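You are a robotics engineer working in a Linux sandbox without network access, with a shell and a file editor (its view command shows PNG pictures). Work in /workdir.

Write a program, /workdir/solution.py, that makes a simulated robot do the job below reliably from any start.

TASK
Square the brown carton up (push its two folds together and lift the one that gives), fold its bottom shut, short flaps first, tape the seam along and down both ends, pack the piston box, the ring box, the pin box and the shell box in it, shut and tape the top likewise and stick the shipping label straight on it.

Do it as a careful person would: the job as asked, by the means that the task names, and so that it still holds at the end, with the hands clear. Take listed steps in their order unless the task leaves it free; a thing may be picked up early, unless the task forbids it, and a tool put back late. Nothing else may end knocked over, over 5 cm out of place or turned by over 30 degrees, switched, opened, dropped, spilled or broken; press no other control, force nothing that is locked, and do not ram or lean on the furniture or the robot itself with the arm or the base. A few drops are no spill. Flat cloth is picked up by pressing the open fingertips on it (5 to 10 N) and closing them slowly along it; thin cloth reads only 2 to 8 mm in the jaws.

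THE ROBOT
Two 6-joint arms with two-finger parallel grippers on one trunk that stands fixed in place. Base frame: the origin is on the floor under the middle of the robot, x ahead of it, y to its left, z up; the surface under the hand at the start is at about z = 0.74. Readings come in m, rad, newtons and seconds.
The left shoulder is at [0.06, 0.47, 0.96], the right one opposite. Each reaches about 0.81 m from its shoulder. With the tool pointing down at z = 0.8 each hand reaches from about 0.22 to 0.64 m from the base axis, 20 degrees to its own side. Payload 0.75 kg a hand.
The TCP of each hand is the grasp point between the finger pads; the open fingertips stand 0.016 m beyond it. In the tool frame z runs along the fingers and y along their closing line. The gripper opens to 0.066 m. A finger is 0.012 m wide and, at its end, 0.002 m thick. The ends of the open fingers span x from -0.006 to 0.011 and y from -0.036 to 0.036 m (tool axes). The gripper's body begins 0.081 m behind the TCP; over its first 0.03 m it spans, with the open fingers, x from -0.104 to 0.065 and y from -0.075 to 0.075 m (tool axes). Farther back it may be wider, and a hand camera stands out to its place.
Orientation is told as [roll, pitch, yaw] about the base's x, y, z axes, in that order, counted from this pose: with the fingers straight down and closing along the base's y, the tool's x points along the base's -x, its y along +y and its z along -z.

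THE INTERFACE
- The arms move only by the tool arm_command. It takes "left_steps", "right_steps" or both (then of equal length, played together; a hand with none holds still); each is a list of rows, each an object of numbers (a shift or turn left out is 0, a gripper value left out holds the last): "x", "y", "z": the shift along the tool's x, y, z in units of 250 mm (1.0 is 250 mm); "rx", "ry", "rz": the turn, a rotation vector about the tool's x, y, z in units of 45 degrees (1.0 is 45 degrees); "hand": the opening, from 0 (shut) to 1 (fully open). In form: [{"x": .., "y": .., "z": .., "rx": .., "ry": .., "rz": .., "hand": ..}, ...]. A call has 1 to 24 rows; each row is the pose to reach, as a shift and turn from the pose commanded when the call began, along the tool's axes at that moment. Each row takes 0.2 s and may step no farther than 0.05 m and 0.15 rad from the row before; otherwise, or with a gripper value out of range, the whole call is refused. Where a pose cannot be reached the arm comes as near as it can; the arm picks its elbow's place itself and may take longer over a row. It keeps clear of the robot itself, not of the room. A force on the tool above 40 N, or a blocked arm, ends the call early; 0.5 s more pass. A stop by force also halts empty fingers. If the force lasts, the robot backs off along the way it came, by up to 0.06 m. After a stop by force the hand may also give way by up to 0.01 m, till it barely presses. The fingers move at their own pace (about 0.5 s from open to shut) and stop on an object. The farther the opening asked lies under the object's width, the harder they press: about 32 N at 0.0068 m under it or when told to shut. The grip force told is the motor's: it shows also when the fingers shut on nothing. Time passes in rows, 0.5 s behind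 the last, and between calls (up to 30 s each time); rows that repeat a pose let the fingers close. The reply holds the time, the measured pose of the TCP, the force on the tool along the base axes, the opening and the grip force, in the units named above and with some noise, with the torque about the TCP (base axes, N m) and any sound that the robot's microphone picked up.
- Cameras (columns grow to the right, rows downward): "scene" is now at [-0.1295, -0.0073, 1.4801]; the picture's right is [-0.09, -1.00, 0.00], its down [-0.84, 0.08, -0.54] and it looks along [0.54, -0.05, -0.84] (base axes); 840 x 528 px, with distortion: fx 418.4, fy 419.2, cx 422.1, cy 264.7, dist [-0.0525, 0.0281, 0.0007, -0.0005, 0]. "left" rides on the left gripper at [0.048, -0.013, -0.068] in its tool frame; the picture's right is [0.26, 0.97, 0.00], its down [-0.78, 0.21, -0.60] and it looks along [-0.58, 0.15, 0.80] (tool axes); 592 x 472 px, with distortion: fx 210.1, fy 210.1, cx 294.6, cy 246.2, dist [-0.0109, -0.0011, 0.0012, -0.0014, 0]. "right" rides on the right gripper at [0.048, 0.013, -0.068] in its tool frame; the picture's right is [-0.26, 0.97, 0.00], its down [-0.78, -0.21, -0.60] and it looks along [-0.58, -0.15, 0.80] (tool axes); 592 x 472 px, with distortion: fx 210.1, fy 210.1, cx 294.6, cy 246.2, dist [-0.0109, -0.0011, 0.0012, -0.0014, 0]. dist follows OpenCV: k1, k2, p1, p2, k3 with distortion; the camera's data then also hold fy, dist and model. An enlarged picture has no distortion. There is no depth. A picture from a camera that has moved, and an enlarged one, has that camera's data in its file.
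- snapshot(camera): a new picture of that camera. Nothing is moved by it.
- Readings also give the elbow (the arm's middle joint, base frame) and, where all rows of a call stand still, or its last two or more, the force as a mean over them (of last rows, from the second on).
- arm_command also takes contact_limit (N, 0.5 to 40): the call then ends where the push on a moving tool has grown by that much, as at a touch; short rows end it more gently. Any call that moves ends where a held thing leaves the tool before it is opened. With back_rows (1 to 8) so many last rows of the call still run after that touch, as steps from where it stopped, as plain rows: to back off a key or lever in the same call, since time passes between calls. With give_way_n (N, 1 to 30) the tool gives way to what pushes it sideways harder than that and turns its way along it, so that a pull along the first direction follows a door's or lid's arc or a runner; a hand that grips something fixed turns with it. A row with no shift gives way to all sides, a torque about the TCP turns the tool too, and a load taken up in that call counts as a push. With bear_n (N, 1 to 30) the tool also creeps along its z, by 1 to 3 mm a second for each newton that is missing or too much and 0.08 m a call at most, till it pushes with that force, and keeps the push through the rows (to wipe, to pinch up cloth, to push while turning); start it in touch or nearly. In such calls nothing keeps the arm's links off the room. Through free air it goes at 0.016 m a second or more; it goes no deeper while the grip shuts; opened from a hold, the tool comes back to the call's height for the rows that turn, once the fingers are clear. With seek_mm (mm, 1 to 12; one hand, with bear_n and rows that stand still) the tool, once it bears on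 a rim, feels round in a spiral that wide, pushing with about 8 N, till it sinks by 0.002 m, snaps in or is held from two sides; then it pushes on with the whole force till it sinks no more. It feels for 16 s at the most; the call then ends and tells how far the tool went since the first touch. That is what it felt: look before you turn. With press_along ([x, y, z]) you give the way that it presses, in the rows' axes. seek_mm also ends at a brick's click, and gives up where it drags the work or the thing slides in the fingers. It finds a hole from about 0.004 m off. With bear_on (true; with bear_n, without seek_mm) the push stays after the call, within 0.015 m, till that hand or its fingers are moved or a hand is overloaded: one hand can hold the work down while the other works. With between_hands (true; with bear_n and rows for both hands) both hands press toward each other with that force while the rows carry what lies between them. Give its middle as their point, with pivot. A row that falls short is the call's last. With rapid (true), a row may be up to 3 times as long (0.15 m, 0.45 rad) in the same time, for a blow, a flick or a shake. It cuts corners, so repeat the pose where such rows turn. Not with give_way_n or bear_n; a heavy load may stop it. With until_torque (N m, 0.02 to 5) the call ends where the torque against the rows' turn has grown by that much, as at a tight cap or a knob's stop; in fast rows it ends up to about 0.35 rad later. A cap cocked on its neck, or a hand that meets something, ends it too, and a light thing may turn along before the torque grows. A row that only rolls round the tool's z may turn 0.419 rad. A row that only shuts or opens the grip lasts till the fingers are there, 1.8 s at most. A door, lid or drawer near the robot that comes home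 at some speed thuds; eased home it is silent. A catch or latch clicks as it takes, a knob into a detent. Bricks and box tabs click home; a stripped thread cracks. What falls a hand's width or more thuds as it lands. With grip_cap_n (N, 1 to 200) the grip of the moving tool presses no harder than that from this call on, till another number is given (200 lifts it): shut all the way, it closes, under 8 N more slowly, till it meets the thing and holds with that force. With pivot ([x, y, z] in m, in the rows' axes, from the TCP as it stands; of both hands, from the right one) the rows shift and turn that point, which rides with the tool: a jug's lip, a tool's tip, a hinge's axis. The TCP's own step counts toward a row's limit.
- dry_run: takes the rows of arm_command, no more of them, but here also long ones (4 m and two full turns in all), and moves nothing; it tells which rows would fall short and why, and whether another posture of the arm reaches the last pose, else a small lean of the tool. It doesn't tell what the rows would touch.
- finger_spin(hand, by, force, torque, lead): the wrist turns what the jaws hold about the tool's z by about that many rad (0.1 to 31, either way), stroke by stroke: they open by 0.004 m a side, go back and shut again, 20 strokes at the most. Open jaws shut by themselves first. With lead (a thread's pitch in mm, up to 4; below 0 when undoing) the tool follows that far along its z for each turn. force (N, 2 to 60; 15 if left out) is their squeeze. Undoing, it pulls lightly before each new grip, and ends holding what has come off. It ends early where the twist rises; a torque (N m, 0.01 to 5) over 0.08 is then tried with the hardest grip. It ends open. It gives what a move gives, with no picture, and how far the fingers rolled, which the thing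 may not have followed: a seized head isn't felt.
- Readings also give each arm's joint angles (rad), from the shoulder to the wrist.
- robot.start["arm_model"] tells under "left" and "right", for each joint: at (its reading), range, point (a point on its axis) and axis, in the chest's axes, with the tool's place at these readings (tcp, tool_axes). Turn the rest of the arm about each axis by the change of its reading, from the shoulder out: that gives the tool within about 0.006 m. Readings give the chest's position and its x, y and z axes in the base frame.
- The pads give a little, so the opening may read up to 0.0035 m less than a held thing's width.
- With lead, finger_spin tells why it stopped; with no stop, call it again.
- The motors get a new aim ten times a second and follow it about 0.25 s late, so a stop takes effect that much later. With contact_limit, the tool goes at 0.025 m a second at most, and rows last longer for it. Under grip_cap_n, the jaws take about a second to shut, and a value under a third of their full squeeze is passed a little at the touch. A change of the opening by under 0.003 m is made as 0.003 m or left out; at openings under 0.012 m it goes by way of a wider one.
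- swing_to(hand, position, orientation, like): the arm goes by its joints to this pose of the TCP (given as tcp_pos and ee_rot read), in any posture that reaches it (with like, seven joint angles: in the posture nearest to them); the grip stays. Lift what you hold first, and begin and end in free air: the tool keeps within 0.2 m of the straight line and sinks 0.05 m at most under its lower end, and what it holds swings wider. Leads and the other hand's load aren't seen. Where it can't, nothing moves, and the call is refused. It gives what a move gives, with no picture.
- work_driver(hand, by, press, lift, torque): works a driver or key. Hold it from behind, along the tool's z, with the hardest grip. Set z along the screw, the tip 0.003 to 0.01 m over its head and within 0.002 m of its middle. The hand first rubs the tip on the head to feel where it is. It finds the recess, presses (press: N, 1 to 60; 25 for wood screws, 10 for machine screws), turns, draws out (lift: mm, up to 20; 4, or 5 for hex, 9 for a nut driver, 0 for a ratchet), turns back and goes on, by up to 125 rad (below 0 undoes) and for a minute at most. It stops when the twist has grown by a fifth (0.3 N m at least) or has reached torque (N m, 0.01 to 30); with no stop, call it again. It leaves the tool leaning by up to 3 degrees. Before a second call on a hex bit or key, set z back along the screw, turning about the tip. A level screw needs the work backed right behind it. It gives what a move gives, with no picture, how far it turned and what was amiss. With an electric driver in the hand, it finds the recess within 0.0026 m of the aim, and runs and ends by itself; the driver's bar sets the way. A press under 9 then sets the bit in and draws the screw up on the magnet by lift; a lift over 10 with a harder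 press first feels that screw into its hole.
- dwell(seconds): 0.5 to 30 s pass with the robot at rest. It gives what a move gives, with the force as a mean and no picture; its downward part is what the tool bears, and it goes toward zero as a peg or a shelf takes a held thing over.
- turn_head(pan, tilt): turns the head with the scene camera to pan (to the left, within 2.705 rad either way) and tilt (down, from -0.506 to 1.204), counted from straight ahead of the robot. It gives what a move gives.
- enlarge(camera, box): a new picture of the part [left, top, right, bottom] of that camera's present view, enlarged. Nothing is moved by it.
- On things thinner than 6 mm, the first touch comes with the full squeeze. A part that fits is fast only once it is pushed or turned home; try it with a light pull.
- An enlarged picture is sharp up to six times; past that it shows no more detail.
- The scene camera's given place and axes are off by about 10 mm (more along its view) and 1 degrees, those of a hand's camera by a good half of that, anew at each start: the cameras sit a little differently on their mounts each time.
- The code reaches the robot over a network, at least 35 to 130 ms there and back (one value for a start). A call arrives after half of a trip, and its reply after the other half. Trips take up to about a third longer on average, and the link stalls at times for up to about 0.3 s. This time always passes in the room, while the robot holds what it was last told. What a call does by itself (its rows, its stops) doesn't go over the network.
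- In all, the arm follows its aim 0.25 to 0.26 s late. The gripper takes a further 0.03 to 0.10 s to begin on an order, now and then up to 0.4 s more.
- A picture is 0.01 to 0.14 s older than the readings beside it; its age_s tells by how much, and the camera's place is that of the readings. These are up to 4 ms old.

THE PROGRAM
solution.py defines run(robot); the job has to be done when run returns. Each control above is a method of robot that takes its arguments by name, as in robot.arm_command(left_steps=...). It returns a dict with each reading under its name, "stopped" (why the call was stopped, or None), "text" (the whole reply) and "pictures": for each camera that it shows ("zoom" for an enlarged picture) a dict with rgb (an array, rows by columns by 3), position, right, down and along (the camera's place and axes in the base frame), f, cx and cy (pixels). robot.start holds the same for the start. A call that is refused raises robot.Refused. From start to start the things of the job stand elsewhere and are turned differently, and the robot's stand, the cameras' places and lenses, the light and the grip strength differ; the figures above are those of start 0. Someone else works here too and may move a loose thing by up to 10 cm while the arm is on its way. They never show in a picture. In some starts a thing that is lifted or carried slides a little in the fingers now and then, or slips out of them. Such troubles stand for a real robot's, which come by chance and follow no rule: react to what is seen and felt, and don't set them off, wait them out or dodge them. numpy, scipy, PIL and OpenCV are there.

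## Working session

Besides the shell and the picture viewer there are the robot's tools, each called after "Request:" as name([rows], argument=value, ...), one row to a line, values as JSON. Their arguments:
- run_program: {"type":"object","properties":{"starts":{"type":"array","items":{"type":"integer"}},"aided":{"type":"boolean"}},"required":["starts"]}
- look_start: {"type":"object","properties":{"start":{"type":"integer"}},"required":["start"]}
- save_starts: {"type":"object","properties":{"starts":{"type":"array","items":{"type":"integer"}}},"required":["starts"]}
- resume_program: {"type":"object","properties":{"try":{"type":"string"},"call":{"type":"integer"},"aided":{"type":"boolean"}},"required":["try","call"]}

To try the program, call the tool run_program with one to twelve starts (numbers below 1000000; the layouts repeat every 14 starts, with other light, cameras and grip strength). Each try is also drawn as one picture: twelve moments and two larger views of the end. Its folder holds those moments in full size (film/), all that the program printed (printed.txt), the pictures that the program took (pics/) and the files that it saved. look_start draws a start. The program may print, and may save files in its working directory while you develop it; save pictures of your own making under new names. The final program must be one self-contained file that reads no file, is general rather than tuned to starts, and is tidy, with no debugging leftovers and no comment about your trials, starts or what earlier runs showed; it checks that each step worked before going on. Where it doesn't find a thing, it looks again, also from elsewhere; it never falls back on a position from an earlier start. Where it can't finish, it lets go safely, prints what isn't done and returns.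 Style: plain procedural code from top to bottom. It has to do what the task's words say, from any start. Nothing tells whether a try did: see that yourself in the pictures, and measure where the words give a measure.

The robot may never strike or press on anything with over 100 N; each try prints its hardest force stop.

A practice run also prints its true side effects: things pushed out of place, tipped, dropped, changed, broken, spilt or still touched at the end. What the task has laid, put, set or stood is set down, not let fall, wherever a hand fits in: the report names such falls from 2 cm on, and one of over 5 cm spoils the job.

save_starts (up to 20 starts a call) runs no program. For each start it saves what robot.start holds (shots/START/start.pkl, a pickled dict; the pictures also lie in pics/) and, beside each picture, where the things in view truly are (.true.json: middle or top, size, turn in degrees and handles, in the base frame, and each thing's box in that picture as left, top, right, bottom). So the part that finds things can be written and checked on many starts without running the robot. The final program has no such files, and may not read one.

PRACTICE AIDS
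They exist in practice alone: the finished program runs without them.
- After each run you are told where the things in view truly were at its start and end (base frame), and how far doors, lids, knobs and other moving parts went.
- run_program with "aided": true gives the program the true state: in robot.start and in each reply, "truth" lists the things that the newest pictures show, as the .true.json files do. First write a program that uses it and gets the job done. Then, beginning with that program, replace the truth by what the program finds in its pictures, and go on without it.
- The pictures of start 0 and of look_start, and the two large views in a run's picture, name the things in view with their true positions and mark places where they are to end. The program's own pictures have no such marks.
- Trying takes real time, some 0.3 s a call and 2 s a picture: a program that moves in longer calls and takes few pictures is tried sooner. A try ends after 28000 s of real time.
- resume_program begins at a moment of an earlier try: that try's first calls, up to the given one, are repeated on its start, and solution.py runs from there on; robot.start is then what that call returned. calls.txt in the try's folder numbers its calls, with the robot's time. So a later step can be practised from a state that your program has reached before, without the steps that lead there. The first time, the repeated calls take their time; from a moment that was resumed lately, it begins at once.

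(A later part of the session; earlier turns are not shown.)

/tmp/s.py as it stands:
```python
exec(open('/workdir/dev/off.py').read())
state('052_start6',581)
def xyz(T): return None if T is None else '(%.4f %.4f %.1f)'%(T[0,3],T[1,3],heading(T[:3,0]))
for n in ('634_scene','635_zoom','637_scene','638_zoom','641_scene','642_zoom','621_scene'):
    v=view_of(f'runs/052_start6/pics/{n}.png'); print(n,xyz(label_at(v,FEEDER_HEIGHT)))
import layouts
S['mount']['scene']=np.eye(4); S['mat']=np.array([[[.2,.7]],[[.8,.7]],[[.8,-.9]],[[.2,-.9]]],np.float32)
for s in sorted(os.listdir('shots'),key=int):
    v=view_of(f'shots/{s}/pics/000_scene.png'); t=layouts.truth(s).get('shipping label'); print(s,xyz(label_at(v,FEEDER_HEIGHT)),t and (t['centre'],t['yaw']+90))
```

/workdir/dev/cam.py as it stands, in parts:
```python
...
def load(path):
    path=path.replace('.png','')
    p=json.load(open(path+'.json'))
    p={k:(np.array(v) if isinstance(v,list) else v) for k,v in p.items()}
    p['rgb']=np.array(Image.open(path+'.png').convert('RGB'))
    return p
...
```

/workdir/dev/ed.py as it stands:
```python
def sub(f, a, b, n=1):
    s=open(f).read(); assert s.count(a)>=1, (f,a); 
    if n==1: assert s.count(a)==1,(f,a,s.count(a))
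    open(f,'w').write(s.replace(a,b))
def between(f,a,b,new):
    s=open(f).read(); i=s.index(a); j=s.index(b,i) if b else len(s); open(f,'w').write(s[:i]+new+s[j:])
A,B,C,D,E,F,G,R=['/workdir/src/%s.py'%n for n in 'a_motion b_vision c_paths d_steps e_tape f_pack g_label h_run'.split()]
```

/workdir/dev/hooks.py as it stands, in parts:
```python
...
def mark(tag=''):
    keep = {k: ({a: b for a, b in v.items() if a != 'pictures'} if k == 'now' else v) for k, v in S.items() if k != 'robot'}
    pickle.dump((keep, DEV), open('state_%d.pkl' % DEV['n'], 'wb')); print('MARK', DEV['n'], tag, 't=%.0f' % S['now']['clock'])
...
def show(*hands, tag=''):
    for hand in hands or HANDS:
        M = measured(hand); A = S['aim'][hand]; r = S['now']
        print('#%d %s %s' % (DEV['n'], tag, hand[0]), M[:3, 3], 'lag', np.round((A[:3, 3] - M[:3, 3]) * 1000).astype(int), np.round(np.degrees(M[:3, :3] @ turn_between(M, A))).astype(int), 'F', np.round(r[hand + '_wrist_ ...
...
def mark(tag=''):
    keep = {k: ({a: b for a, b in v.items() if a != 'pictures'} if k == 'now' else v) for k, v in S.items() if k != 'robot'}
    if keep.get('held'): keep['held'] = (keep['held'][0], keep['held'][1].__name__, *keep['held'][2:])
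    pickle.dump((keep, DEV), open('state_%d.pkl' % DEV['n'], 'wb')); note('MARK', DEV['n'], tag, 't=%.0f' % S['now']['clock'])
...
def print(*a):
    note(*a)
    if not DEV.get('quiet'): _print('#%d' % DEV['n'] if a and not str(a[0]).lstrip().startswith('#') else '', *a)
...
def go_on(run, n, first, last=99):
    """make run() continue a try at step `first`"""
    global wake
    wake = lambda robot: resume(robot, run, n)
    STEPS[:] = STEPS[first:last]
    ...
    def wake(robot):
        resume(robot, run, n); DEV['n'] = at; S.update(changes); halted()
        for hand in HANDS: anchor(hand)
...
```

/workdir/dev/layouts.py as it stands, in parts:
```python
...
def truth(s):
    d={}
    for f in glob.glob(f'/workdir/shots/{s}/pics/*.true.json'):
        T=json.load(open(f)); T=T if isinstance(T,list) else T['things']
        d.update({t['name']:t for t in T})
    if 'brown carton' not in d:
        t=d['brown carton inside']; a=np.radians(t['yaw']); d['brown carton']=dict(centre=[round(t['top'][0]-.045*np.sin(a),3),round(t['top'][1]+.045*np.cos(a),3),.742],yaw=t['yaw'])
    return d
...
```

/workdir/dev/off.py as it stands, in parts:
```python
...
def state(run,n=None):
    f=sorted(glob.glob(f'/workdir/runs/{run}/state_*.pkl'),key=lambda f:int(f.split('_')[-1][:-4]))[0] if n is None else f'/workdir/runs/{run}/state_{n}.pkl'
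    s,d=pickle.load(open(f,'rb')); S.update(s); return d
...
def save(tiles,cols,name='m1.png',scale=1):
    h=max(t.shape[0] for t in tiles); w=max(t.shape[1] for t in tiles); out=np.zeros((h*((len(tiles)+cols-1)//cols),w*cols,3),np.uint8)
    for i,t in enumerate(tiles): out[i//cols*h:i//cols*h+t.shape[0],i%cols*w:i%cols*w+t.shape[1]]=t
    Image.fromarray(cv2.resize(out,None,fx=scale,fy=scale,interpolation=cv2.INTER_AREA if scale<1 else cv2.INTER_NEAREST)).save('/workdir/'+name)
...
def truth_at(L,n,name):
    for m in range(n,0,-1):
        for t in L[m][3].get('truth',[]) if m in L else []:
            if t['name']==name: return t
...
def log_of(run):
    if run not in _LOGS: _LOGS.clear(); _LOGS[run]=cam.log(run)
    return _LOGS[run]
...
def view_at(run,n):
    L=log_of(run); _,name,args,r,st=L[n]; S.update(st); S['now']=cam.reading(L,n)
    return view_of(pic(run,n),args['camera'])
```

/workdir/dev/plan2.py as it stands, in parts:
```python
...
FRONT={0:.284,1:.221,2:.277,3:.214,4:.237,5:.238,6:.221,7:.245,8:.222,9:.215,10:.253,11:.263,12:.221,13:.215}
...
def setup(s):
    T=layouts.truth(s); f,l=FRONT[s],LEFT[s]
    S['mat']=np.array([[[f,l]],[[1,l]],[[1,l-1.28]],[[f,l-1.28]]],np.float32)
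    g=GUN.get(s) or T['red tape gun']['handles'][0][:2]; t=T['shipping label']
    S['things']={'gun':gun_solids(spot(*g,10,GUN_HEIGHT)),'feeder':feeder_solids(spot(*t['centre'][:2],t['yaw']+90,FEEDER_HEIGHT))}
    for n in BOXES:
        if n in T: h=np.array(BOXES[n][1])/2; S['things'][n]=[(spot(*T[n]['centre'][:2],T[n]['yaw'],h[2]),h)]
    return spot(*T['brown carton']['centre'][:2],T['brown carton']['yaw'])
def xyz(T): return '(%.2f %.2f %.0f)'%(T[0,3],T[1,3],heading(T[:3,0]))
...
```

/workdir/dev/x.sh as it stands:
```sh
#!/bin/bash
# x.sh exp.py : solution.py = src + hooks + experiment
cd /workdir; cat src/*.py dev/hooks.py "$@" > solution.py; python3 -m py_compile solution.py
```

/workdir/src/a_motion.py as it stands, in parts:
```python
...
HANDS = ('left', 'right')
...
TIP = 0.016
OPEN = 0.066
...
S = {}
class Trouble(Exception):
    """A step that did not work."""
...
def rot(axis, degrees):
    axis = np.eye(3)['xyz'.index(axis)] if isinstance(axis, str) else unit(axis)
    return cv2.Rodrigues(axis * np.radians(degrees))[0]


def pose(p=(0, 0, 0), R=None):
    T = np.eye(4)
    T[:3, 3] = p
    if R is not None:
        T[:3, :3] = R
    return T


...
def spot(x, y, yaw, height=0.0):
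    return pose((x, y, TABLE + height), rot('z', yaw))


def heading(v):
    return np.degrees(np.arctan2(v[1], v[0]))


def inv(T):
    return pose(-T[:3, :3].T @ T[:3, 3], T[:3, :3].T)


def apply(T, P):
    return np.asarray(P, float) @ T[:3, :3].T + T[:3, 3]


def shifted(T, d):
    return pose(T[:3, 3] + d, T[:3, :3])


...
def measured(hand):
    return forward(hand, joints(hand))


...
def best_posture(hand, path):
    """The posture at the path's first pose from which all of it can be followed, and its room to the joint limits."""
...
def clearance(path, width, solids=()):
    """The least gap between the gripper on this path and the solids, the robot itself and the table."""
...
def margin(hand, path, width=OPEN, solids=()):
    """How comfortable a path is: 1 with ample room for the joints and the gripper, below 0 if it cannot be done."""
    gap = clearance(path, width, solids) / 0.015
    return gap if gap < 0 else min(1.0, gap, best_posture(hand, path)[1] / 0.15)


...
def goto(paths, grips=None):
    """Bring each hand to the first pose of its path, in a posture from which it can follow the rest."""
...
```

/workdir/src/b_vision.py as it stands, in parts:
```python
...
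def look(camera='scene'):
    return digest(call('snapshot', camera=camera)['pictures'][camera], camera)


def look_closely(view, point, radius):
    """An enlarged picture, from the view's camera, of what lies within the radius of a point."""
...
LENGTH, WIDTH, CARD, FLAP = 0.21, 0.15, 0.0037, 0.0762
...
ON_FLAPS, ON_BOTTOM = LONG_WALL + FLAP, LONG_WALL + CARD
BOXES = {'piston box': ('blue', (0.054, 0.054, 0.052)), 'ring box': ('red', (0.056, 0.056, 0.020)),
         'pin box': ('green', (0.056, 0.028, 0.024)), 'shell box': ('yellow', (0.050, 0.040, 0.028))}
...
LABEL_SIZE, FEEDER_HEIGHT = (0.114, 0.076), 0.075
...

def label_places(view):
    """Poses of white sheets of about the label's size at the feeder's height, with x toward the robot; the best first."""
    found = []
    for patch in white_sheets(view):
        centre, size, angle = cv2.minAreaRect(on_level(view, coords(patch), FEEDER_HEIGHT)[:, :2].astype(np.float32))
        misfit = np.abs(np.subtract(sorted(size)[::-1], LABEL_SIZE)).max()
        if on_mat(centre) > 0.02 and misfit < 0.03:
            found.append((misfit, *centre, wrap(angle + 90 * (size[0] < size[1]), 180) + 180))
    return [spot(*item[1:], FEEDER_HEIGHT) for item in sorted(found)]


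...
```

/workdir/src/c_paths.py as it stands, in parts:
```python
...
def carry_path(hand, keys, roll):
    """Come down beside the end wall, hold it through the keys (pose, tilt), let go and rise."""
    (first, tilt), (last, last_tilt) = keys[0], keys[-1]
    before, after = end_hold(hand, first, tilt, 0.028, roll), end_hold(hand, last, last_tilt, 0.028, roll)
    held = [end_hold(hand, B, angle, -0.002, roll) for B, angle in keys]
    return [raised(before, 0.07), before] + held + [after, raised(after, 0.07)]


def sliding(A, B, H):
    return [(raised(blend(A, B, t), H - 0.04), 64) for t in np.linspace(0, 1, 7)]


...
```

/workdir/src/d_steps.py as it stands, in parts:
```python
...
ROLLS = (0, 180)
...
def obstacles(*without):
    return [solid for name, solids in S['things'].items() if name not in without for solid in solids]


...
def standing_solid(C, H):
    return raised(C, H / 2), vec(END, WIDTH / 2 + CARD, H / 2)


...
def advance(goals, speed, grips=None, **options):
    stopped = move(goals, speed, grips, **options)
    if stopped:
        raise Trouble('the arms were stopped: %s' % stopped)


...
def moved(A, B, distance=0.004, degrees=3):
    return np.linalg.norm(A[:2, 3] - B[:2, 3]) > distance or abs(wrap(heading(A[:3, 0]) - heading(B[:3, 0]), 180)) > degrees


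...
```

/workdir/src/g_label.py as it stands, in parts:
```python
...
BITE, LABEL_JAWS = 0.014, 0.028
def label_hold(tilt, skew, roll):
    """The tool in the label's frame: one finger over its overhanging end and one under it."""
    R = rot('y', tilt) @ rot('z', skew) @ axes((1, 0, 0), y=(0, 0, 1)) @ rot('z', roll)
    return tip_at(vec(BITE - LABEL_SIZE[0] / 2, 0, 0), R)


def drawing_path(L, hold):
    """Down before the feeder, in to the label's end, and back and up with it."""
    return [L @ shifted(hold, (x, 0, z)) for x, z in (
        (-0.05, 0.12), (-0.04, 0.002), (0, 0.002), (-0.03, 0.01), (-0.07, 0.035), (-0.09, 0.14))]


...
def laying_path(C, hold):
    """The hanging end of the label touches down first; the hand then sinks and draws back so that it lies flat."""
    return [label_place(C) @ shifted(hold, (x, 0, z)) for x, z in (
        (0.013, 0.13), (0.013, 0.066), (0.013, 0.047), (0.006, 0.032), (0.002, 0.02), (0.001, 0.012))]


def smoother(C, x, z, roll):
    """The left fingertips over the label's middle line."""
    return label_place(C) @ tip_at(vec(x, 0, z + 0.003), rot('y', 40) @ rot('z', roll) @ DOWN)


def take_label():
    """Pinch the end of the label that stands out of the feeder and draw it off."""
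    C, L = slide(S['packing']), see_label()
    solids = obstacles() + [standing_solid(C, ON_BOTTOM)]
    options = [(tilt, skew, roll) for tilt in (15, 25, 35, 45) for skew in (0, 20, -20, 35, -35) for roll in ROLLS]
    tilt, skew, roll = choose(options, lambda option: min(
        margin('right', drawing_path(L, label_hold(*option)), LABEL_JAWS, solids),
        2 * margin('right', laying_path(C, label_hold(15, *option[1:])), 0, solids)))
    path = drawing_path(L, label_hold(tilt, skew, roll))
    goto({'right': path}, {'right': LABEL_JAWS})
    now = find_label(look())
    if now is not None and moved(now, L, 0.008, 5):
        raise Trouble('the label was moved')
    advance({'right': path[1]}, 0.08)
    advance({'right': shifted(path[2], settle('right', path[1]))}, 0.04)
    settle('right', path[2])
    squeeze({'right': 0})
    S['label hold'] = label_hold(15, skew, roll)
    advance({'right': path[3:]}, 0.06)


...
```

View /workdir/runs/060_start12/film.png

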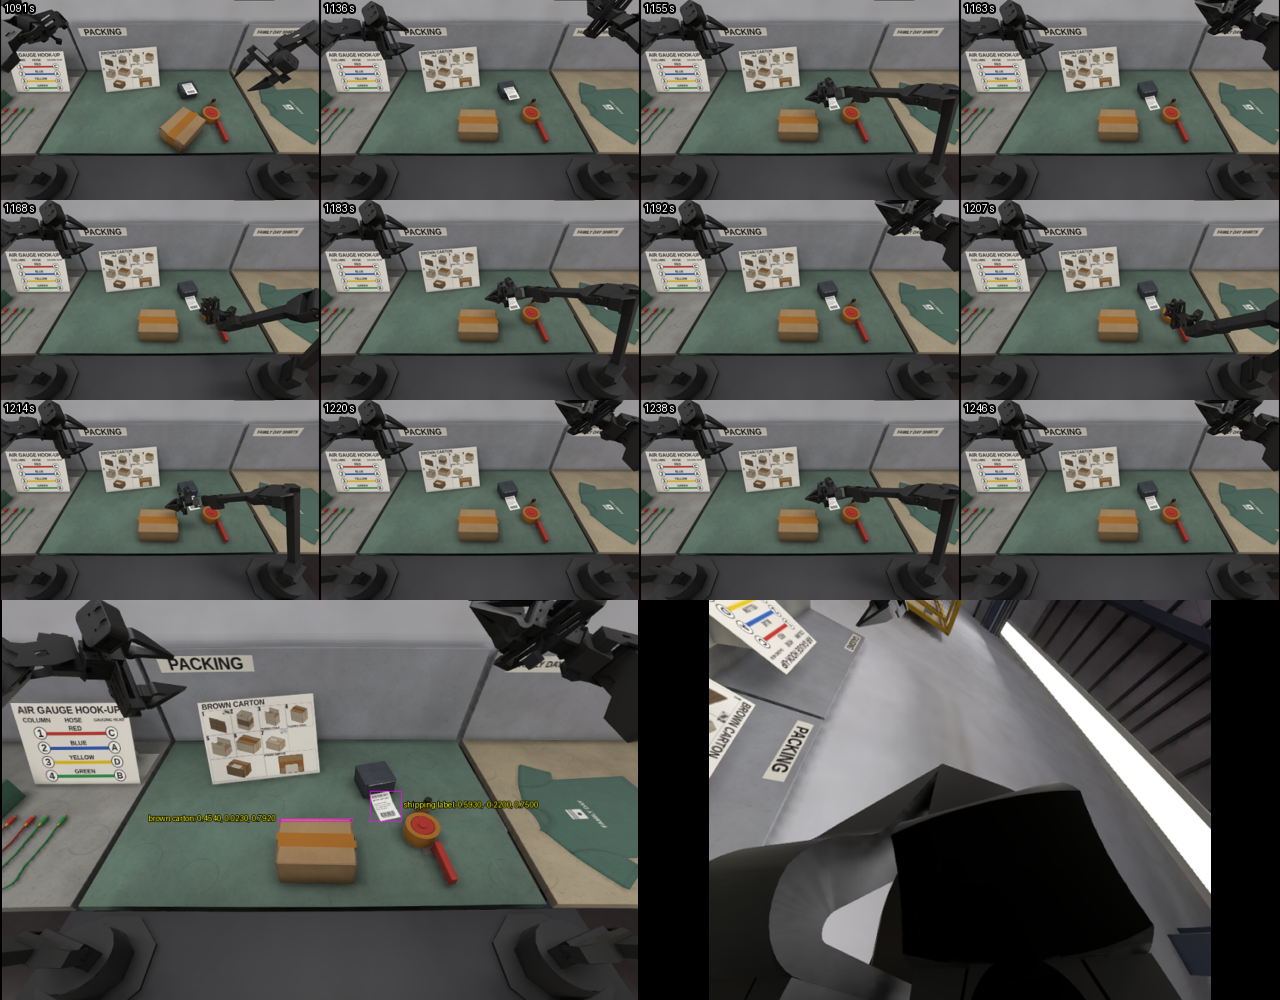

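```bash
cd /workdir && cat > dev/labelgrips.py <<'E'
exec(open('/workdir/dev/off.py').read())
for run in sys.argv[1:]:
    L=log_of(run); S['mount']={}
    for n in [m for m in sorted(L) if L[m][1]=='arm_command' and L[m][2].get('right_steps',[{}])[0].get('hand',9)==0 and len(L[m][2]['right_steps'])==4 and 'x' not in L[m][2]['right_steps'][0] and 'grip_cap_n' not in L[m][2]]:
        t=truth_at(L,n-1,'shipping label')
        if t is None: continue
        S.update(L[n][4]); S['now']=L[n][3]; M=measured('right'); T=spot(*t['centre'][:2],t['yaw']+90,FEEDER_HEIGHT); m=inv(T)@M
        if np.linalg.norm(m[:3,3])>0.12: continue
        a=truth_at(L,n,'shipping label'); b=truth_at(L,n+1,'shipping label'); d=L[n+1][3]
        print(run,n,'tip',((apply(m,(0,0,TIP))+(0.057,0,0))*1000).round(),'tilt %.0f skew %.0f'%(-np.degrees(np.arcsin(m[2,2])),heading(m[:3,2])),'o',L[n][3]['right_opening'],L[n][3]['right_grasp_force'],'after',(apply(inv(T),a['centre'])*1000).round(),a.get('tilt'),'drawn',b['centre'][2],b.get('tilt'),d['right_opening'],(d['stopped'] or '')[:20])
E
python3 dev/labelgrips.py 056_start6 057_start0 057_start2 057_start4 058_start15 058_start12 059_start12 060_start12; python3 - <<'E'
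import json
t=json.load(open('/workdir/shots/1/pics/000_scene.true.json'))
for x in (t if isinstance(t,list) else t['things']):
    if 'label' in x['name']: print(x)
E
```

```text
056_start6 576 tip [14. -6.  7.] tilt 14 skew -1 o 0.0 28.4 after [1. 0. 5.] 0 drawn 0.931 30 0.0 
057_start0 674 tip [20. -9. 12.] tilt 33 skew 0 o 0.0003 31.7 after [ 3. -0. 10.] 0 drawn 0.92 47 0.0 
057_start2 601 tip [19.  7.  5.] tilt 14 skew 1 o 0.0 32.7 after [1. 0. 4.] 0 drawn 0.933 29 0.0 
057_start4 784 tip [17. -1.  5.] tilt 14 skew -0 o 0.0 32.9 after [1. 0. 5.] 0 drawn 0.934 29 0.0 
058_start15 636 tip [ 9. -4.  3.] tilt 35 skew 0 o 0.0035 19.1 after [0. 0. 5.] 0 drawn 0.92 47 0.0003 
058_start12 627 tip [  5. -10.   4.] tilt 35 skew -1 o 0.003 26.4 after [2. 0. 4.] 0 drawn 0.812 4 0.0 stopped in row 8 (ri
058_start12 652 tip [ 1. -6.  2.] tilt 35 skew -3 o 0.0 20.4 after [ 0.  0. -3.] 4 drawn 0.812 4 0.0 
058_start12 673 tip [ 2. -5.  1.] tilt 35 skew -3 o 0.0 20.9 after [ 0.  0. -4.] 4 drawn 0.811 4 0.0 
059_start12 628 tip [ 7. -9.  4.] tilt 35 skew -0 o 0.004 25.7 after [ 1. -0.  4.] 0 drawn 0.919 47 0.0002 
060_start12 643 tip [ 6. -8. -4.] tilt 35 skew -1 o 0.0 21.9 after [0. 0. 0.] 17 drawn 0.781 47 0.0 
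{'name': 'shipping label', 'centre': [0.625, -0.335, 0.815], 'size': [0.076, 0.114, 0.0], 'yaw': -85.0, 'tilt': 0, 'foot_top_z': [0.814, 0.816], 'box': [569, 261, 614, 294]}
```

```bash
cd /workdir && cat > /tmp/ed5.py <<'E'
exec(open('/workdir/dev/ed.py').read())
between(G,"def drawing_path","def label_place",'''def drawing_path(L, tilt, skew, roll):
    """Over the feeder to look, down before it, in to the label's end, and back and up with it."""
    return [L @ shifted(label_hold(55, skew, roll), (-0.03, 0, 0.085))] + [
        L @ shifted(label_hold(tilt, skew, roll), (x, 0, z))
        for x, z in ((-0.04, 0.002), (0, 0.002), (-0.03, 0.01), (-0.07, 0.035), (-0.09, 0.14))]


''')
sub(G,"margin('right', drawing_path(L, label_hold(*option)), LABEL_JAWS, solids)","margin('right', drawing_path(L, *option), LABEL_JAWS, solids)")
between(G,"    path = drawing_path(L, label_hold(tilt, skew, roll))","    advance({'right': path[1]}, 0.08)",'''    goto({'right': drawing_path(L, tilt, skew, roll)}, {'right': LABEL_JAWS})
    now = find_label(look('right'))
    if now is None or moved(now, L, 0.02, 8):
        raise Trouble('the label is no longer where it was')
    path = drawing_path(now, tilt, skew, roll)
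''')
E
python3 /tmp/ed5.py; cat > dev/e1.py <<'E'
go_on('058_start12', 606, 14, 15)
_fl = find_label
def find_label(v):
    r = _fl(v); print('label', v['camera'], None if r is None else (r[:3, 3], heading(r[:3, 0]))); return r
_sq = squeeze
def squeeze(w, **k):
    if w.get('right') == 0:
        show('right'); look('right'); look_closely(look(), measured('right')[:3, 3], 0.06)
        _sq(w, **k); show('right'); look('right'); look_closely(look(), measured('right')[:3, 3], 0.06); mark()
        raise SystemExit
    _sq(w, **k)
def run(robot):
    wake(robot)
    try: take_label()
    except SystemExit: pass
E
dev/x.sh dev/e1.py
```

```text
(no output)
```

Request:
resume_program(try="058_start12", call=606, aided=true)

```text
start 12: the program ran to its end; ended at 1125 s after 29 calls; force stops 0; side effects: pk label is still touched; picture: runs/061_start12/film.png
truly, at the start (base frame, m): brown carton middle [0.461, 0.123, 0.742], turned -72.0 degrees; piston box middle [0.646, 0.112, 0.766], turned -57.0 degrees; brown carton inside top [0.419, 0.109, 0.818], turned -72.0 degrees; ring box middle [0.496, 0.386, 0.75], turned -52.0 degrees; pin box middle [0.382, 0.285, 0.752], turned -120.0 degrees; shell box middle [0.294, 0.326, 0.754], turned -17.0 degrees; shipping label middle [0.672, -0.2, 0.815], turned -76.0 degrees; brown carton left wall middle [0.452, 0.152, 0.748], turned to 2.0 degrees (shut 90.0, open 0.0); brown carton left bottom flap middle [0.371, 0.126, 0.748], turned to 0.0 degrees (shut 90.0, open 0.0); brown carton left top flap middle [0.533, 0.178, 0.748], turned to 0.0 degrees (shut 90.0, open 0.0); brown carton front bottom flap middle [0.377, 0.096, 0.742], turned to 0.0 degrees (shut 90.0, open 0.0); brown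 carton front top flap middle [0.546, 0.15, 0.742], turned to 0.0 degrees (shut 90.0, open 0.0); brown carton back bottom flap middle [0.422, -0.047, 0.751], turned to 0.0 degrees (shut 90.0, open 0.0); brown carton back wall middle [0.507, -0.02, 0.751], turned to 178.0 degrees (shut 90.0, open 0.0); brown carton back top flap middle [0.592, 0.007, 0.751], turned to 0.0 degrees (shut 90.0, open 0.0)
truly, at the end (base frame, m): shipping label middle [0.679, -0.197, 0.818], turned -76.0 degrees; label feeder middle [0.698, -0.193, 0.777], turned -76.0 degrees; red tape gun middle [0.434, -0.328, 0.769], turned 7.0 degrees; brown carton right wall middle [0.374, -0.086, 0.792], turned to 87.4 degrees (shut 90.0, open 0.0); brown carton right top flap middle [0.373, -0.048, 0.836], turned to 94.8 degrees (shut 90.0, open 0.0); brown carton front top flap middle [0.415, 0.024, 0.843], turned to 90.5 degrees (shut 90.0, open 0.0); brown carton back top flap middle [0.337, 0.019, 0.843], turned to 90.3 degrees (shut 90.0, open 0.0); brown carton left top flap middle [0.379, 0.09, 0.835], turned to 97.0 degrees (shut 90.0, open 0.0); brown carton back wall middle [0.299, 0.02, 0.792], turned to 92.6 degrees (shut 90.0, open 0.0); brown carton left wall middle [0.378, 0.128, 0.792], turned to 87.4 degrees (shut 90.0, open 0.0)
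truly, parts that move: brown carton left wall turns from 90 (shut) to 0 (open) degrees: 2 at the start, 2 to 87.4 on the way, 87.4 at the end; brown carton left bottom flap turns from 90 (shut) to 0 (open) degrees: 0 at the start, 0 to 0 on the way, 0 at the end; brown carton left top flap turns from 90 (shut) to 0 (open) degrees: 0 at the start, 0 to 97 on the way, 97 at the end; brown carton front bottom flap turns from 90 (shut) to 0 (open) degrees: 0 at the start, 0 to 0 on the way, 0 at the end; brown carton front top flap turns from 90 (shut) to 0 (open) degrees: 0 at the start, 0 to 90.5 on the way, 90.5 at the end; brown carton back bottom flap turns from 90 (shut) to 0 (open) degrees: 0 at the start, 0 to 0 on the way, 0 at the end; brown carton back wall turns from 90 (shut) to 0 (open) degrees: 178 at the start, 92.6 to 178 on the way, 92.6 at the end; brown carton back top flap turns from 90 (shut) to 0 (open) degrees: 0 at the start, 0 to 90.3 on the way, 90.3 at the end
#621 label scene (array([ 0.664, -0.208,  0.814]), np.float64(13.343595970110343))
#624 label right (array([ 0.664, -0.204,  0.815]), np.float64(12.970784797833137))
 #628  r [ 0.612 -0.221  0.828] lag [ 1  1 -1] [0 0 0] F [-6 -2  2] o 27.5 
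 #632  r [ 0.614 -0.22   0.829] lag [ 0 -1 -3] [0 0 0] F [-8 -2  7] o 1.8
```

```bash
cd /workdir && cat > /tmp/t5.py <<'E'
exec(open('/workdir/dev/off.py').read())
run='061_start12'; state('058_start12',606); L=log_of(run)
ns=[m for m in sorted(L) if L[m][1] in('snapshot','enlarge') and m>622]; print([(m,L[m][1],L[m][2]['camera']) for m in ns])
tiles=[cv2.resize(view_at(run,n)['rgb'],(592,472)) for n in (623,629,633,624,631,635)]
save(tiles,3,scale=0.9)
E
python3 /tmp/t5.py
```

```text
[(623, 'snapshot', 'right'), (624, 'enlarge', 'right'), (629, 'snapshot', 'right'), (630, 'snapshot', 'scene'), (631, 'enlarge', 'scene'), (633, 'snapshot', 'right'), (634, 'snapshot', 'scene'), (635, 'enlarge', 'scene')]
```

View /workdir/m1.png

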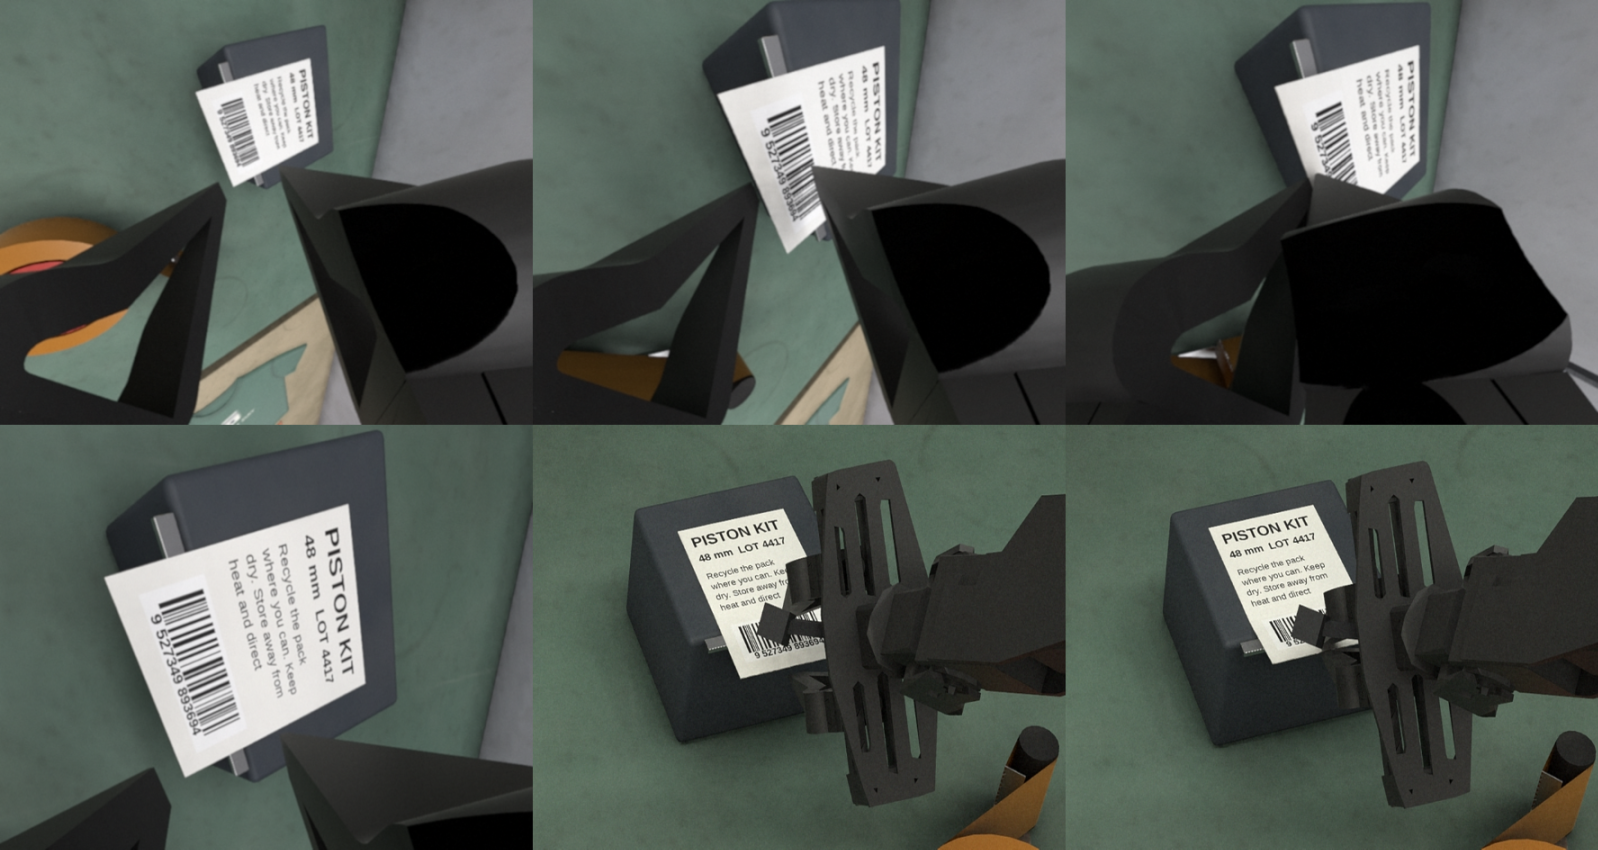

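```bash
cd /workdir && cat dev/plan2.py | head -40; ls shots
```

```text
"""offline: plan all 14 layouts from the truth"""
exec(open('/workdir/dev/off.py').read())
import layouts
state('036_start6')
FRONT={0:.284,1:.221,2:.277,3:.214,4:.237,5:.238,6:.221,7:.245,8:.222,9:.215,10:.253,11:.263,12:.221,13:.215}
LEFT={0:.521,1:.576,2:.525,3:.373,4:.476,5:.482,6:.568,7:.589,8:.488,9:.583,10:.583,11:.66,12:.664,13:.63}
GUN={0:(.39,-.519),2:(.39,-.519),4:(.34,-.569),6:(.34,-.469),10:(.39,-.469),12:(.34,-.369)}
def setup(s):
    T=layouts.truth(s); f,l=FRONT[s],LEFT[s]
    S['mat']=np.array([[[f,l]],[[1,l]],[[1,l-1.28]],[[f,l-1.28]]],np.float32)
    g=GUN.get(s) or T['red tape gun']['handles'][0][:2]; t=T['shipping label']
    S['things']={'gun':gun_solids(spot(*g,10,GUN_HEIGHT)),'feeder':feeder_solids(spot(*t['centre'][:2],t['yaw']+90,FEEDER_HEIGHT))}
    for n in BOXES:
        if n in T: h=np.array(BOXES[n][1])/2; S['things'][n]=[(spot(*T[n]['centre'][:2],T[n]['yaw'],h[2]),h)]
    return spot(*T['brown carton']['centre'][:2],T['brown carton']['yaw'])
def xyz(T): return '(%.2f %.2f %.0f)'%(T[0,3],T[1,3],heading(T[:3,0]))
if __name__=='__main__':
  for s in map(int,sys.argv[1:] or range(14)):
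    F=setup(s); t0=time.time()
    try:
        plan_bench(F); print(s,'tape',xyz(S['taping']),'%.2f'%taping_margin(S['taping']),'pack',xyz(S['packing']),'open',xyz(S['opening']),'%.0fs'%(time.time()-t0),end=' ')
        zones=work_zones(F)
        for k in range(9):
            names=[n for n in BOXES if n in S['things'] and in_the_way(n,zones)]
            if not names: break
            names.sort(key=lambda name: np.linalg.norm(S['things'][name][0][0][:3, 3] - shoulder('left')))
            hand,hold,w,T=shifting_plan(names[0],zones,[flat_solid(F)]); S['things'][names[0]]=[(T,S['things'][names[0]][0][1])]
            print('| %s %s t%.0f (%.2f %.2f)'%(names[0][:4],hand[0],np.degrees(np.arccos(-hold[2,2])),*T[:2,3]),end=' ')
        print('%.0fs'%(time.time()-t0),end=' ')
        goal=blend(F,S['opening'],min(1.0,1.0/np.linalg.norm(turn_between(F,S['opening'])+1e-9)))
        M=lambda h,ps,w=OPEN:max(margin(h,p,w,obstacles()) for p in ps)
        P,C,O=S['packing'],S['taping'],S['opening']
        r={'drag':[M(h,[dragging_path(h,F,goal,r) for r in (0,180,90,270)],0) for h in HANDS],'open':[best_posture(h,opening_paths(O)[h])[1]/.15 for h in HANDS]}
        for n,keys in dict(stand=standing_up(shifted(O,(0,.02,0)),P),slb=sliding(P,C,ON_FLAPS),slt=sliding(P,C,ON_BOTTOM),flipA=turning_over(P,P,1),flipB=turning_over(P,P,-1)).items(): r[n]=[M(h,[carry_path(h,keys,x) for x in ROLLS]) for h in HANDS]
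        r['short']=[min(M(h,[short_flap_path(h,P,H,x) for x in ROLLS]) for H in (ON_FLAPS,ON_BOTTOM)) for h in HANDS]
        for side in (1,-1): r['spread%d'%side]=[M(h,[spreading_path(h,P,ON_BOTTOM,side*SIDE[h],x) for x in ROLLS],0) for h in HANDS]
        r['longR']=[M('right',[long_flap_path('right',C,H,a,0,x) for x in ROLLS],0) for H,a in ((ON_FLAPS,-20),(ON_BOTTOM,-65))]
        print('\n    weak',{k:np.round(v,1).tolist() for k,v in r.items() if min(v)<.6},'skew',pressing_skew(C,ON_FLAPS,-20),pressing_skew(C,ON_BOTTOM,-65))
    except Trouble as e: print(s,'TROUBLE',e)
0
1
10
11
12
13
2
3
4
5
6
7
8
9
```

```bash
cd /workdir && cat > dev/plan4.py <<'E'
"""offline: label grips in all layouts"""
src=open('/workdir/dev/plan2.py').read().split("if __name__")[0]; exec(src)
for s in map(int,sys.argv[1:] or range(14)):
    setup(s); t=layouts.truth(s)['shipping label']; L=spot(*t['centre'][:2],t['yaw']+90,FEEDER_HEIGHT)
    for n in BOXES: S['things'].pop(n,None)
    C=spot(max(0.38,FRONT[s]+0.1),0.02,-90); solids=obstacles()+[standing_solid(C,ON_BOTTOM)]
    print(s,xyz(L),'gun',xyz(S['things']['gun'][0][0]))
    for tilt in (8,15,22):
        row=[]
        for skew in (-50,-35,-20,0,20,35,50):
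            row.append('/'.join('%2.0f'%(10*max(-.9,min(.94,margin('right',drawing_path(L,tilt,skew,roll),LABEL_JAWS,solids)))) for roll in ROLLS))
        print('   ',tilt,'  '.join(row))
print('lay', [(skew,[round(margin('right',laying_path(C,label_hold(15,skew,roll)),0,[standing_solid(C,ON_BOTTOM)]),1) for roll in ROLLS]) for skew in (-50,-35,-20,0,20,35,50)])
E
python3 dev/plan4.py
```

```text
0 (0.72 -0.37 23) gun (0.39 -0.52 10)
    8  5/ 4  -4/-1  -9/-9  -9/-9  -9/-9  -9/-9  -9/-9
    15  6/ 6  -3/ 2  -9/-9  -9/-9  -9/-9  -9/-9  -9/-9
    22  6/ 6  -4/ 1  -6/-7  -7/-7  -9/-7  -9/-9  -9/-9
1 (0.62 -0.34 5) gun (0.34 -0.47 10)
    8  5/ 4   6/ 5   6/ 4  -9/-4  -9/-9  -9/-9  -9/-9
    15  6/ 6   7/ 7   6/ 7  -8/-3  -9/-9  -9/-9  -9/-9
    22  6/ 6   6/ 7   7/ 7  -7/-3  -9/-9  -9/-9  -9/-9
2 (0.70 -0.32 -27) gun (0.39 -0.52 10)
    8 -9/-9  -2/-3  -2/-3   7/ 7   6/ 6  -9/-9  -1/ 5
    15 -9/-9  -9/-9   3/ 0   8/ 8   7/ 7  -9/-9  -2/ 6
    22 -9/-9  -9/-9   5/ 3   7/ 7   6/ 7  -9/-9  -3/ 5
3 (0.59 -0.51 -26) gun (0.24 -0.67 10)
    8  5/ 4   6/ 5   6/ 6   7/ 7  -9/-9   1/ 5  -3/ 0
    15  6/ 6   7/ 7   7/ 7   8/ 8  -9/-9   4/ 7  -3/ 6
    22  6/ 6   6/ 7   7/ 7   3/ 5  -9/-9   4/ 2  -3/ 6
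4 (0.71 -0.37 -25) gun (0.34 -0.57 10)
    8 -9/-9  -9/-9   5/ 3   7/ 7  -9/-9  -9/-9  -0/ 1
    15 -9/-9  -9/-9   7/ 7   8/ 8  -9/-9  -9/-9   1/ 6
    22 -9/-9  -9/-9   7/ 7   7/ 7  -9/-9  -9/-9   3/ 6
5 (0.65 -0.43 -14) gun (0.34 -0.57 10)
    8  5/ 4   6/ 5   6/ 6   6/ 6  -9/-9  -7/-8  -9/-9
    15  6/ 6   7/ 7   7/ 7   4/ 6  -9/-9  -9/-8  -9/-9
    22  6/ 6   6/ 7   7/ 7   3/ 4  -9/-9  -9/-6  -9/-9
6 (0.61 -0.31 0) gun (0.34 -0.47 10)
    8  5/ 4   6/ 5   6/ 6   1/ 3  -7/-2  -9/-9  -9/-9
    15  6/ 5   7/ 7   7/ 7  -0/ 1  -7/-1  -9/-9  -9/-9
    22  6/ 5   6/ 7   7/ 7  -3/-0  -6/-1  -9/-9  -9/-9
7 (0.71 -0.28 2) gun (0.34 -0.47 10)
    8 -2/-9   6/ 5   6/ 6  -4/-1  -9/-9   3/ 1  -3/-3
    15 -7/-9   7/ 7   7/ 7  -9/-9  -9/-9   2/ 3   4/ 6
    22 -6/-9   6/ 7   7/ 7  -9/-9  -9/-9   7/ 6   6/ 6
8 (0.61 -0.37 -18) gun (0.34 -0.57 10)
    8 -1/ 3   6/ 5   6/ 6   7/ 7  -9/-9  -7/-3  -3/-2
    15  1/ 3   7/ 7   7/ 7   8/ 8  -9/-9  -5/-8  -3/ 0
    22  2/ 6   6/ 7   7/ 7   7/ 7  -9/-9  -9/-9  -3/ 3
9 (0.72 -0.24 27) gun (0.34 -0.42 10)
    8  5/ 4   2/ 5  -1/-2  -2/-2  -9/-9  -7/-6  -6/-7
    15  6/ 6   5/ 4  -9/-7  -9/-9  -9/-9  -8/-4  -6/-9
    22  6/ 6   6/ 7  -9/-9  -9/-9  -6/-5  -4/-4  -8/-7
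10 (0.64 -0.25 -19) gun (0.39 -0.47 10)
    8 -9/-9  -9/-9  -9/-9   7/-9   6/ 6  -9/-9  -3/ 5
    15 -9/-9  -9/-9  -7/-9   8/-7   5/ 7  -9/-9  -3/ 6
    22 -2/-9  -8/-9   1/ 0   7/ 6  -4/-1  -9/-9  -3/ 6
11 (0.69 -0.21 -1) gun (0.39 -0.37 10)
    8 -9/-9  -9/-9   1/-3   7/ 1  -8/-3  -9/-9  -9/-9
    15 -9/-9  -9/-9   2/-3   8/ 1  -7/-2  -9/-9  -9/-9
    22 -0/-9   2/-7   7/ 7   7/ 6  -6/-1  -9/-9  -9/-9
12 (0.67 -0.20 14) gun (0.34 -0.37 10)
    8 -9/-9   3/-5   6/-2  -9/-4  -9/-9  -9/-9  -9/-9
    15 -9/-9   4/-1   7/-2  -9/-5  -9/-9  -9/-9  -9/-9
    22 -9/-9   4/ 2   7/-1  -7/-4  -6/-6  -9/-8  -9/-9
13 (0.61 -0.26 0) gun (0.34 -0.42 10)
    8 -9/-9   3/-7   6/ 5   7/ 3  -7/-2  -9/-9  -9/-9
    15 -9/-9   3/-1   7/ 5   8/ 8  -7/-1  -9/-9  -9/-9
    22 -9/-9   4/ 2   7/ 5   7/ 7  -6/-1  -9/-9  -9/-9
lay [(-50, [np.float64(-0.7), np.float64(-0.9)]), (-35, [np.float64(-0.3), np.float64(-0.2)]), (-20, [np.float64(0.1), np.float64(0.1)]), (0, [np.float64(0.6), np.float64(0.6)]), (20, [np.float64(0.4), np.float64(0.1)]), (35, [np.float64(0.2), np.float64(0.3)]), (50, [-60.0, -60.0])]
```

```bash
cd /workdir && cat > /tmp/t10.py <<'E'
src=open('/workdir/dev/plan2.py').read().split("if __name__")[0]; exec(src)
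for x,y,yaw in ((0.38,0.02,-90),(0.38,0.02,-70),(0.38,0.02,-55),(0.38,-0.05,-70),(0.38,-0.05,-55)):
    C=spot(x,y,yaw); solids=[standing_solid(C,ON_BOTTOM)]
    print(xyz(C),'hold',[round(max(margin(h,carry_path(h,sliding(C,C,ON_BOTTOM)[:1],r),OPEN) for r in ROLLS),1) for h in HANDS],'smooth',[round(margin('left',[smoother(C,x,0,r) for x in (0.05,-0.05)],0),1) for r in ROLLS])
    for tilt in (15,25,30):
        print('  ',tilt,'  '.join('%d: %s'%(skew,'/'.join('%.1f(%.1f)'%(clearance(laying_path(C,label_hold(tilt,skew,roll)),0,solids)/0.015,min(1,best_posture('right',laying_path(C,label_hold(tilt,skew,roll)))[1]/.15)) for roll in ROLLS)) for skew in (-50,-35,-20,0,20)))
E
python3 /tmp/t10.py
```

```text
(0.38 0.02 -90) hold [1.0, 1.0] smooth [1.0, 1.0]
   15 -50: -0.7(1.0)/-0.9(1.0)  -35: -0.3(1.0)/-0.2(1.0)  -20: 0.1(1.0)/0.1(1.0)  0: 0.6(1.0)/0.6(1.0)  20: 0.4(1.0)/0.1(1.0)
   25 -50: -0.5(1.0)/-0.2(1.0)  -35: 0.2(1.0)/0.4(1.0)  -20: 0.9(1.0)/0.8(1.0)  0: 0.9(1.0)/0.9(1.0)  20: 0.9(1.0)/0.9(1.0)
   30 -50: -0.4(1.0)/0.0(1.0)  -35: 0.5(1.0)/0.7(1.0)  -20: 0.9(1.0)/0.9(1.0)  0: 0.9(1.0)/0.9(1.0)  20: 0.9(1.0)/0.9(1.0)
(0.38 0.02 -70) hold [1.0, 1.0] smooth [1.0, 1.0]
   15 -50: -0.7(1.0)/-0.9(1.0)  -35: -0.3(1.0)/-0.2(1.0)  -20: 0.1(1.0)/0.1(1.0)  0: 0.6(1.0)/0.6(1.0)  20: 0.4(-0.2)/0.1(0.2)
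   25 -50: -0.5(1.0)/-0.2(1.0)  -35: 0.2(1.0)/0.4(1.0)  -20: 0.9(1.0)/0.8(1.0)  0: 0.9(1.0)/0.9(1.0)  20: 0.9(-0.4)/0.9(0.5)
   30 -50: -0.4(1.0)/0.0(1.0)  -35: 0.5(1.0)/0.7(1.0)  -20: 0.9(1.0)/0.9(1.0)  0: 0.9(1.0)/0.9(1.0)  20: 0.9(-60.0)/0.9(0.2)
(0.38 0.02 -55) hold [1.0, 1.0] smooth [np.float64(0.4), 1.0]
   15 -50: -0.7(1.0)/-0.9(1.0)  -35: -0.3(1.0)/-0.2(1.0)  -20: 0.1(1.0)/0.1(1.0)  0: 0.6(0.2)/0.6(0.5)  20: 0.4(-60.0)/0.1(-60.0)
   25 -50: -0.5(1.0)/-0.2(1.0)  -35: 0.2(1.0)/0.4(1.0)  -20: 0.9(1.0)/0.8(1.0)  0: 0.9(0.7)/0.9(1.0)  20: 0.9(-60.0)/0.9(-60.0)
   30 -50: -0.4(1.0)/0.0(1.0)  -35: 0.5(1.0)/0.7(1.0)  -20: 0.9(1.0)/0.9(1.0)  0: 0.9(0.9)/0.9(1.0)  20: 0.9(-60.0)/0.9(-60.0)
(0.38 -0.05 -70) hold [1.0, 1.0] smooth [1.0, 1.0]
   15 -50: -0.7(1.0)/-0.9(1.0)  -35: -0.3(1.0)/-0.2(1.0)  -20: 0.1(1.0)/0.1(1.0)  0: 0.6(1.0)/0.6(1.0)  20: 0.4(1.0)/0.1(1.0)
   25 -50: -0.5(1.0)/-0.2(1.0)  -35: 0.2(1.0)/0.4(1.0)  -20: 0.9(1.0)/0.8(1.0)  0: 0.9(1.0)/0.9(1.0)  20: 0.9(1.0)/0.9(0.6)
   30 -50: -0.4(1.0)/0.0(1.0)  -35: 0.5(1.0)/0.7(1.0)  -20: 0.9(1.0)/0.9(1.0)  0: 0.9(1.0)/0.9(1.0)  20: 0.9(1.0)/0.9(0.6)
(0.38 -0.05 -55) hold [1.0, 1.0] smooth [np.float64(0.1), 1.0]
   15 -50: -0.7(1.0)/-0.9(1.0)  -35: -0.3(1.0)/-0.2(1.0)  -20: 0.1(1.0)/0.1(1.0)  0: 0.6(1.0)/0.6(1.0)  20: 0.4(-60.0)/0.1(-60.0)
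   25 -50: -0.5(1.0)/-0.2(1.0)  -35: 0.2(1.0)/0.4(1.0)  -20: 0.9(1.0)/0.8(1.0)  0: 0.9(1.0)/0.9(1.0)  20: 0.9(-60.0)/0.9(-60.0)
   30 -50: -0.4(1.0)/0.0(1.0)  -35: 0.5(1.0)/0.7(1.0)  -20: 0.9(1.0)/0.9(1.0)  0: 0.9(1.0)/0.9(1.0)  20: 0.9(-60.0)/0.9(-60.0)
```

```bash
cd /workdir && cat > /tmp/t10.py <<'E'
src=open('/workdir/dev/plan2.py').read().split("if __name__")[0]; exec(src)
C=spot(0.38,0.02,-90); solids=[standing_solid(C,ON_BOTTOM)]
for side in (1,-1):
    label_place=lambda C: C @ pose((0, side*0.033, ON_BOTTOM + CARD), rot('z', 180))
    print(side,'smooth',[round(margin('left',[smoother(C,x,0,r) for x in (0.05,-0.05)],0),1) for r in ROLLS])
    for tilt in (15,20,25,30):
        print('  ',tilt,'  '.join('%d: %s'%(skew,'/'.join('%.1f(%.1f)'%(clearance(laying_path(C,label_hold(tilt,skew,roll)),0,solids)/0.015,min(1,best_posture('right',laying_path(C,label_hold(tilt,skew,roll)))[1]/.15)) for roll in ROLLS)) for skew in (-50,-43,-35,-20,0,20,35)))
E
python3 /tmp/t10.py
```

```text
1 smooth [1.0, 1.0]
   15 -50: -0.7(1.0)/-0.9(1.0)  -43: -0.5(1.0)/-0.6(1.0)  -35: -0.3(1.0)/-0.2(1.0)  -20: 0.1(1.0)/0.1(1.0)  0: 0.6(1.0)/0.6(1.0)  20: 0.4(1.0)/0.1(1.0)  35: 0.2(0.9)/0.3(1.0)
   20 -50: -0.6(1.0)/-0.6(1.0)  -43: -0.4(1.0)/-0.3(1.0)  -35: -0.0(1.0)/0.1(1.0)  -20: 0.5(1.0)/0.4(1.0)  0: 0.9(1.0)/0.9(1.0)  20: 0.7(1.0)/0.5(1.0)  35: 0.4(1.0)/0.5(1.0)
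   25 -50: -0.5(1.0)/-0.2(1.0)  -43: -0.2(1.0)/0.1(1.0)  -35: 0.2(1.0)/0.4(1.0)  -20: 0.9(1.0)/0.8(1.0)  0: 0.9(1.0)/0.9(1.0)  20: 0.9(1.0)/0.9(1.0)  35: 0.6(1.0)/0.7(1.0)
   30 -50: -0.4(1.0)/0.0(1.0)  -43: -0.0(1.0)/0.3(1.0)  -35: 0.5(1.0)/0.7(1.0)  -20: 0.9(1.0)/0.9(1.0)  0: 0.9(1.0)/0.9(1.0)  20: 0.9(1.0)/0.9(1.0)  35: 0.8(1.0)/0.8(1.0)
-1 smooth [1.0, 1.0]
   15 -50: 0.1(1.0)/0.3(1.0)  -43: 0.2(1.0)/0.2(1.0)  -35: 0.3(1.0)/0.2(1.0)  -20: 0.1(1.0)/0.4(1.0)  0: 0.6(1.0)/0.6(1.0)  20: 0.1(1.0)/0.1(1.0)  35: -0.2(1.0)/-0.3(1.0)
   20 -50: 0.2(1.0)/0.4(1.0)  -43: 0.3(1.0)/0.3(1.0)  -35: 0.5(1.0)/0.4(1.0)  -20: 0.5(1.0)/0.7(1.0)  0: 0.9(1.0)/0.9(1.0)  20: 0.4(1.0)/0.5(1.0)  35: 0.1(1.0)/-0.0(1.0)
   25 -50: 0.4(1.0)/0.4(1.0)  -43: 0.5(1.0)/0.5(1.0)  -35: 0.7(1.0)/0.6(1.0)  -20: 0.9(1.0)/0.9(1.0)  0: 0.9(1.0)/0.9(1.0)  20: 0.8(1.0)/0.9(1.0)  35: 0.4(1.0)/0.2(1.0)
   30 -50: 0.5(1.0)/0.5(1.0)  -43: 0.7(1.0)/0.6(1.0)  -35: 0.8(1.0)/0.8(1.0)  -20: 0.9(1.0)/0.9(1.0)  0: 0.9(1.0)/0.9(1.0)  20: 0.9(1.0)/0.9(1.0)  35: 0.7(1.0)/0.5(1.0)
```

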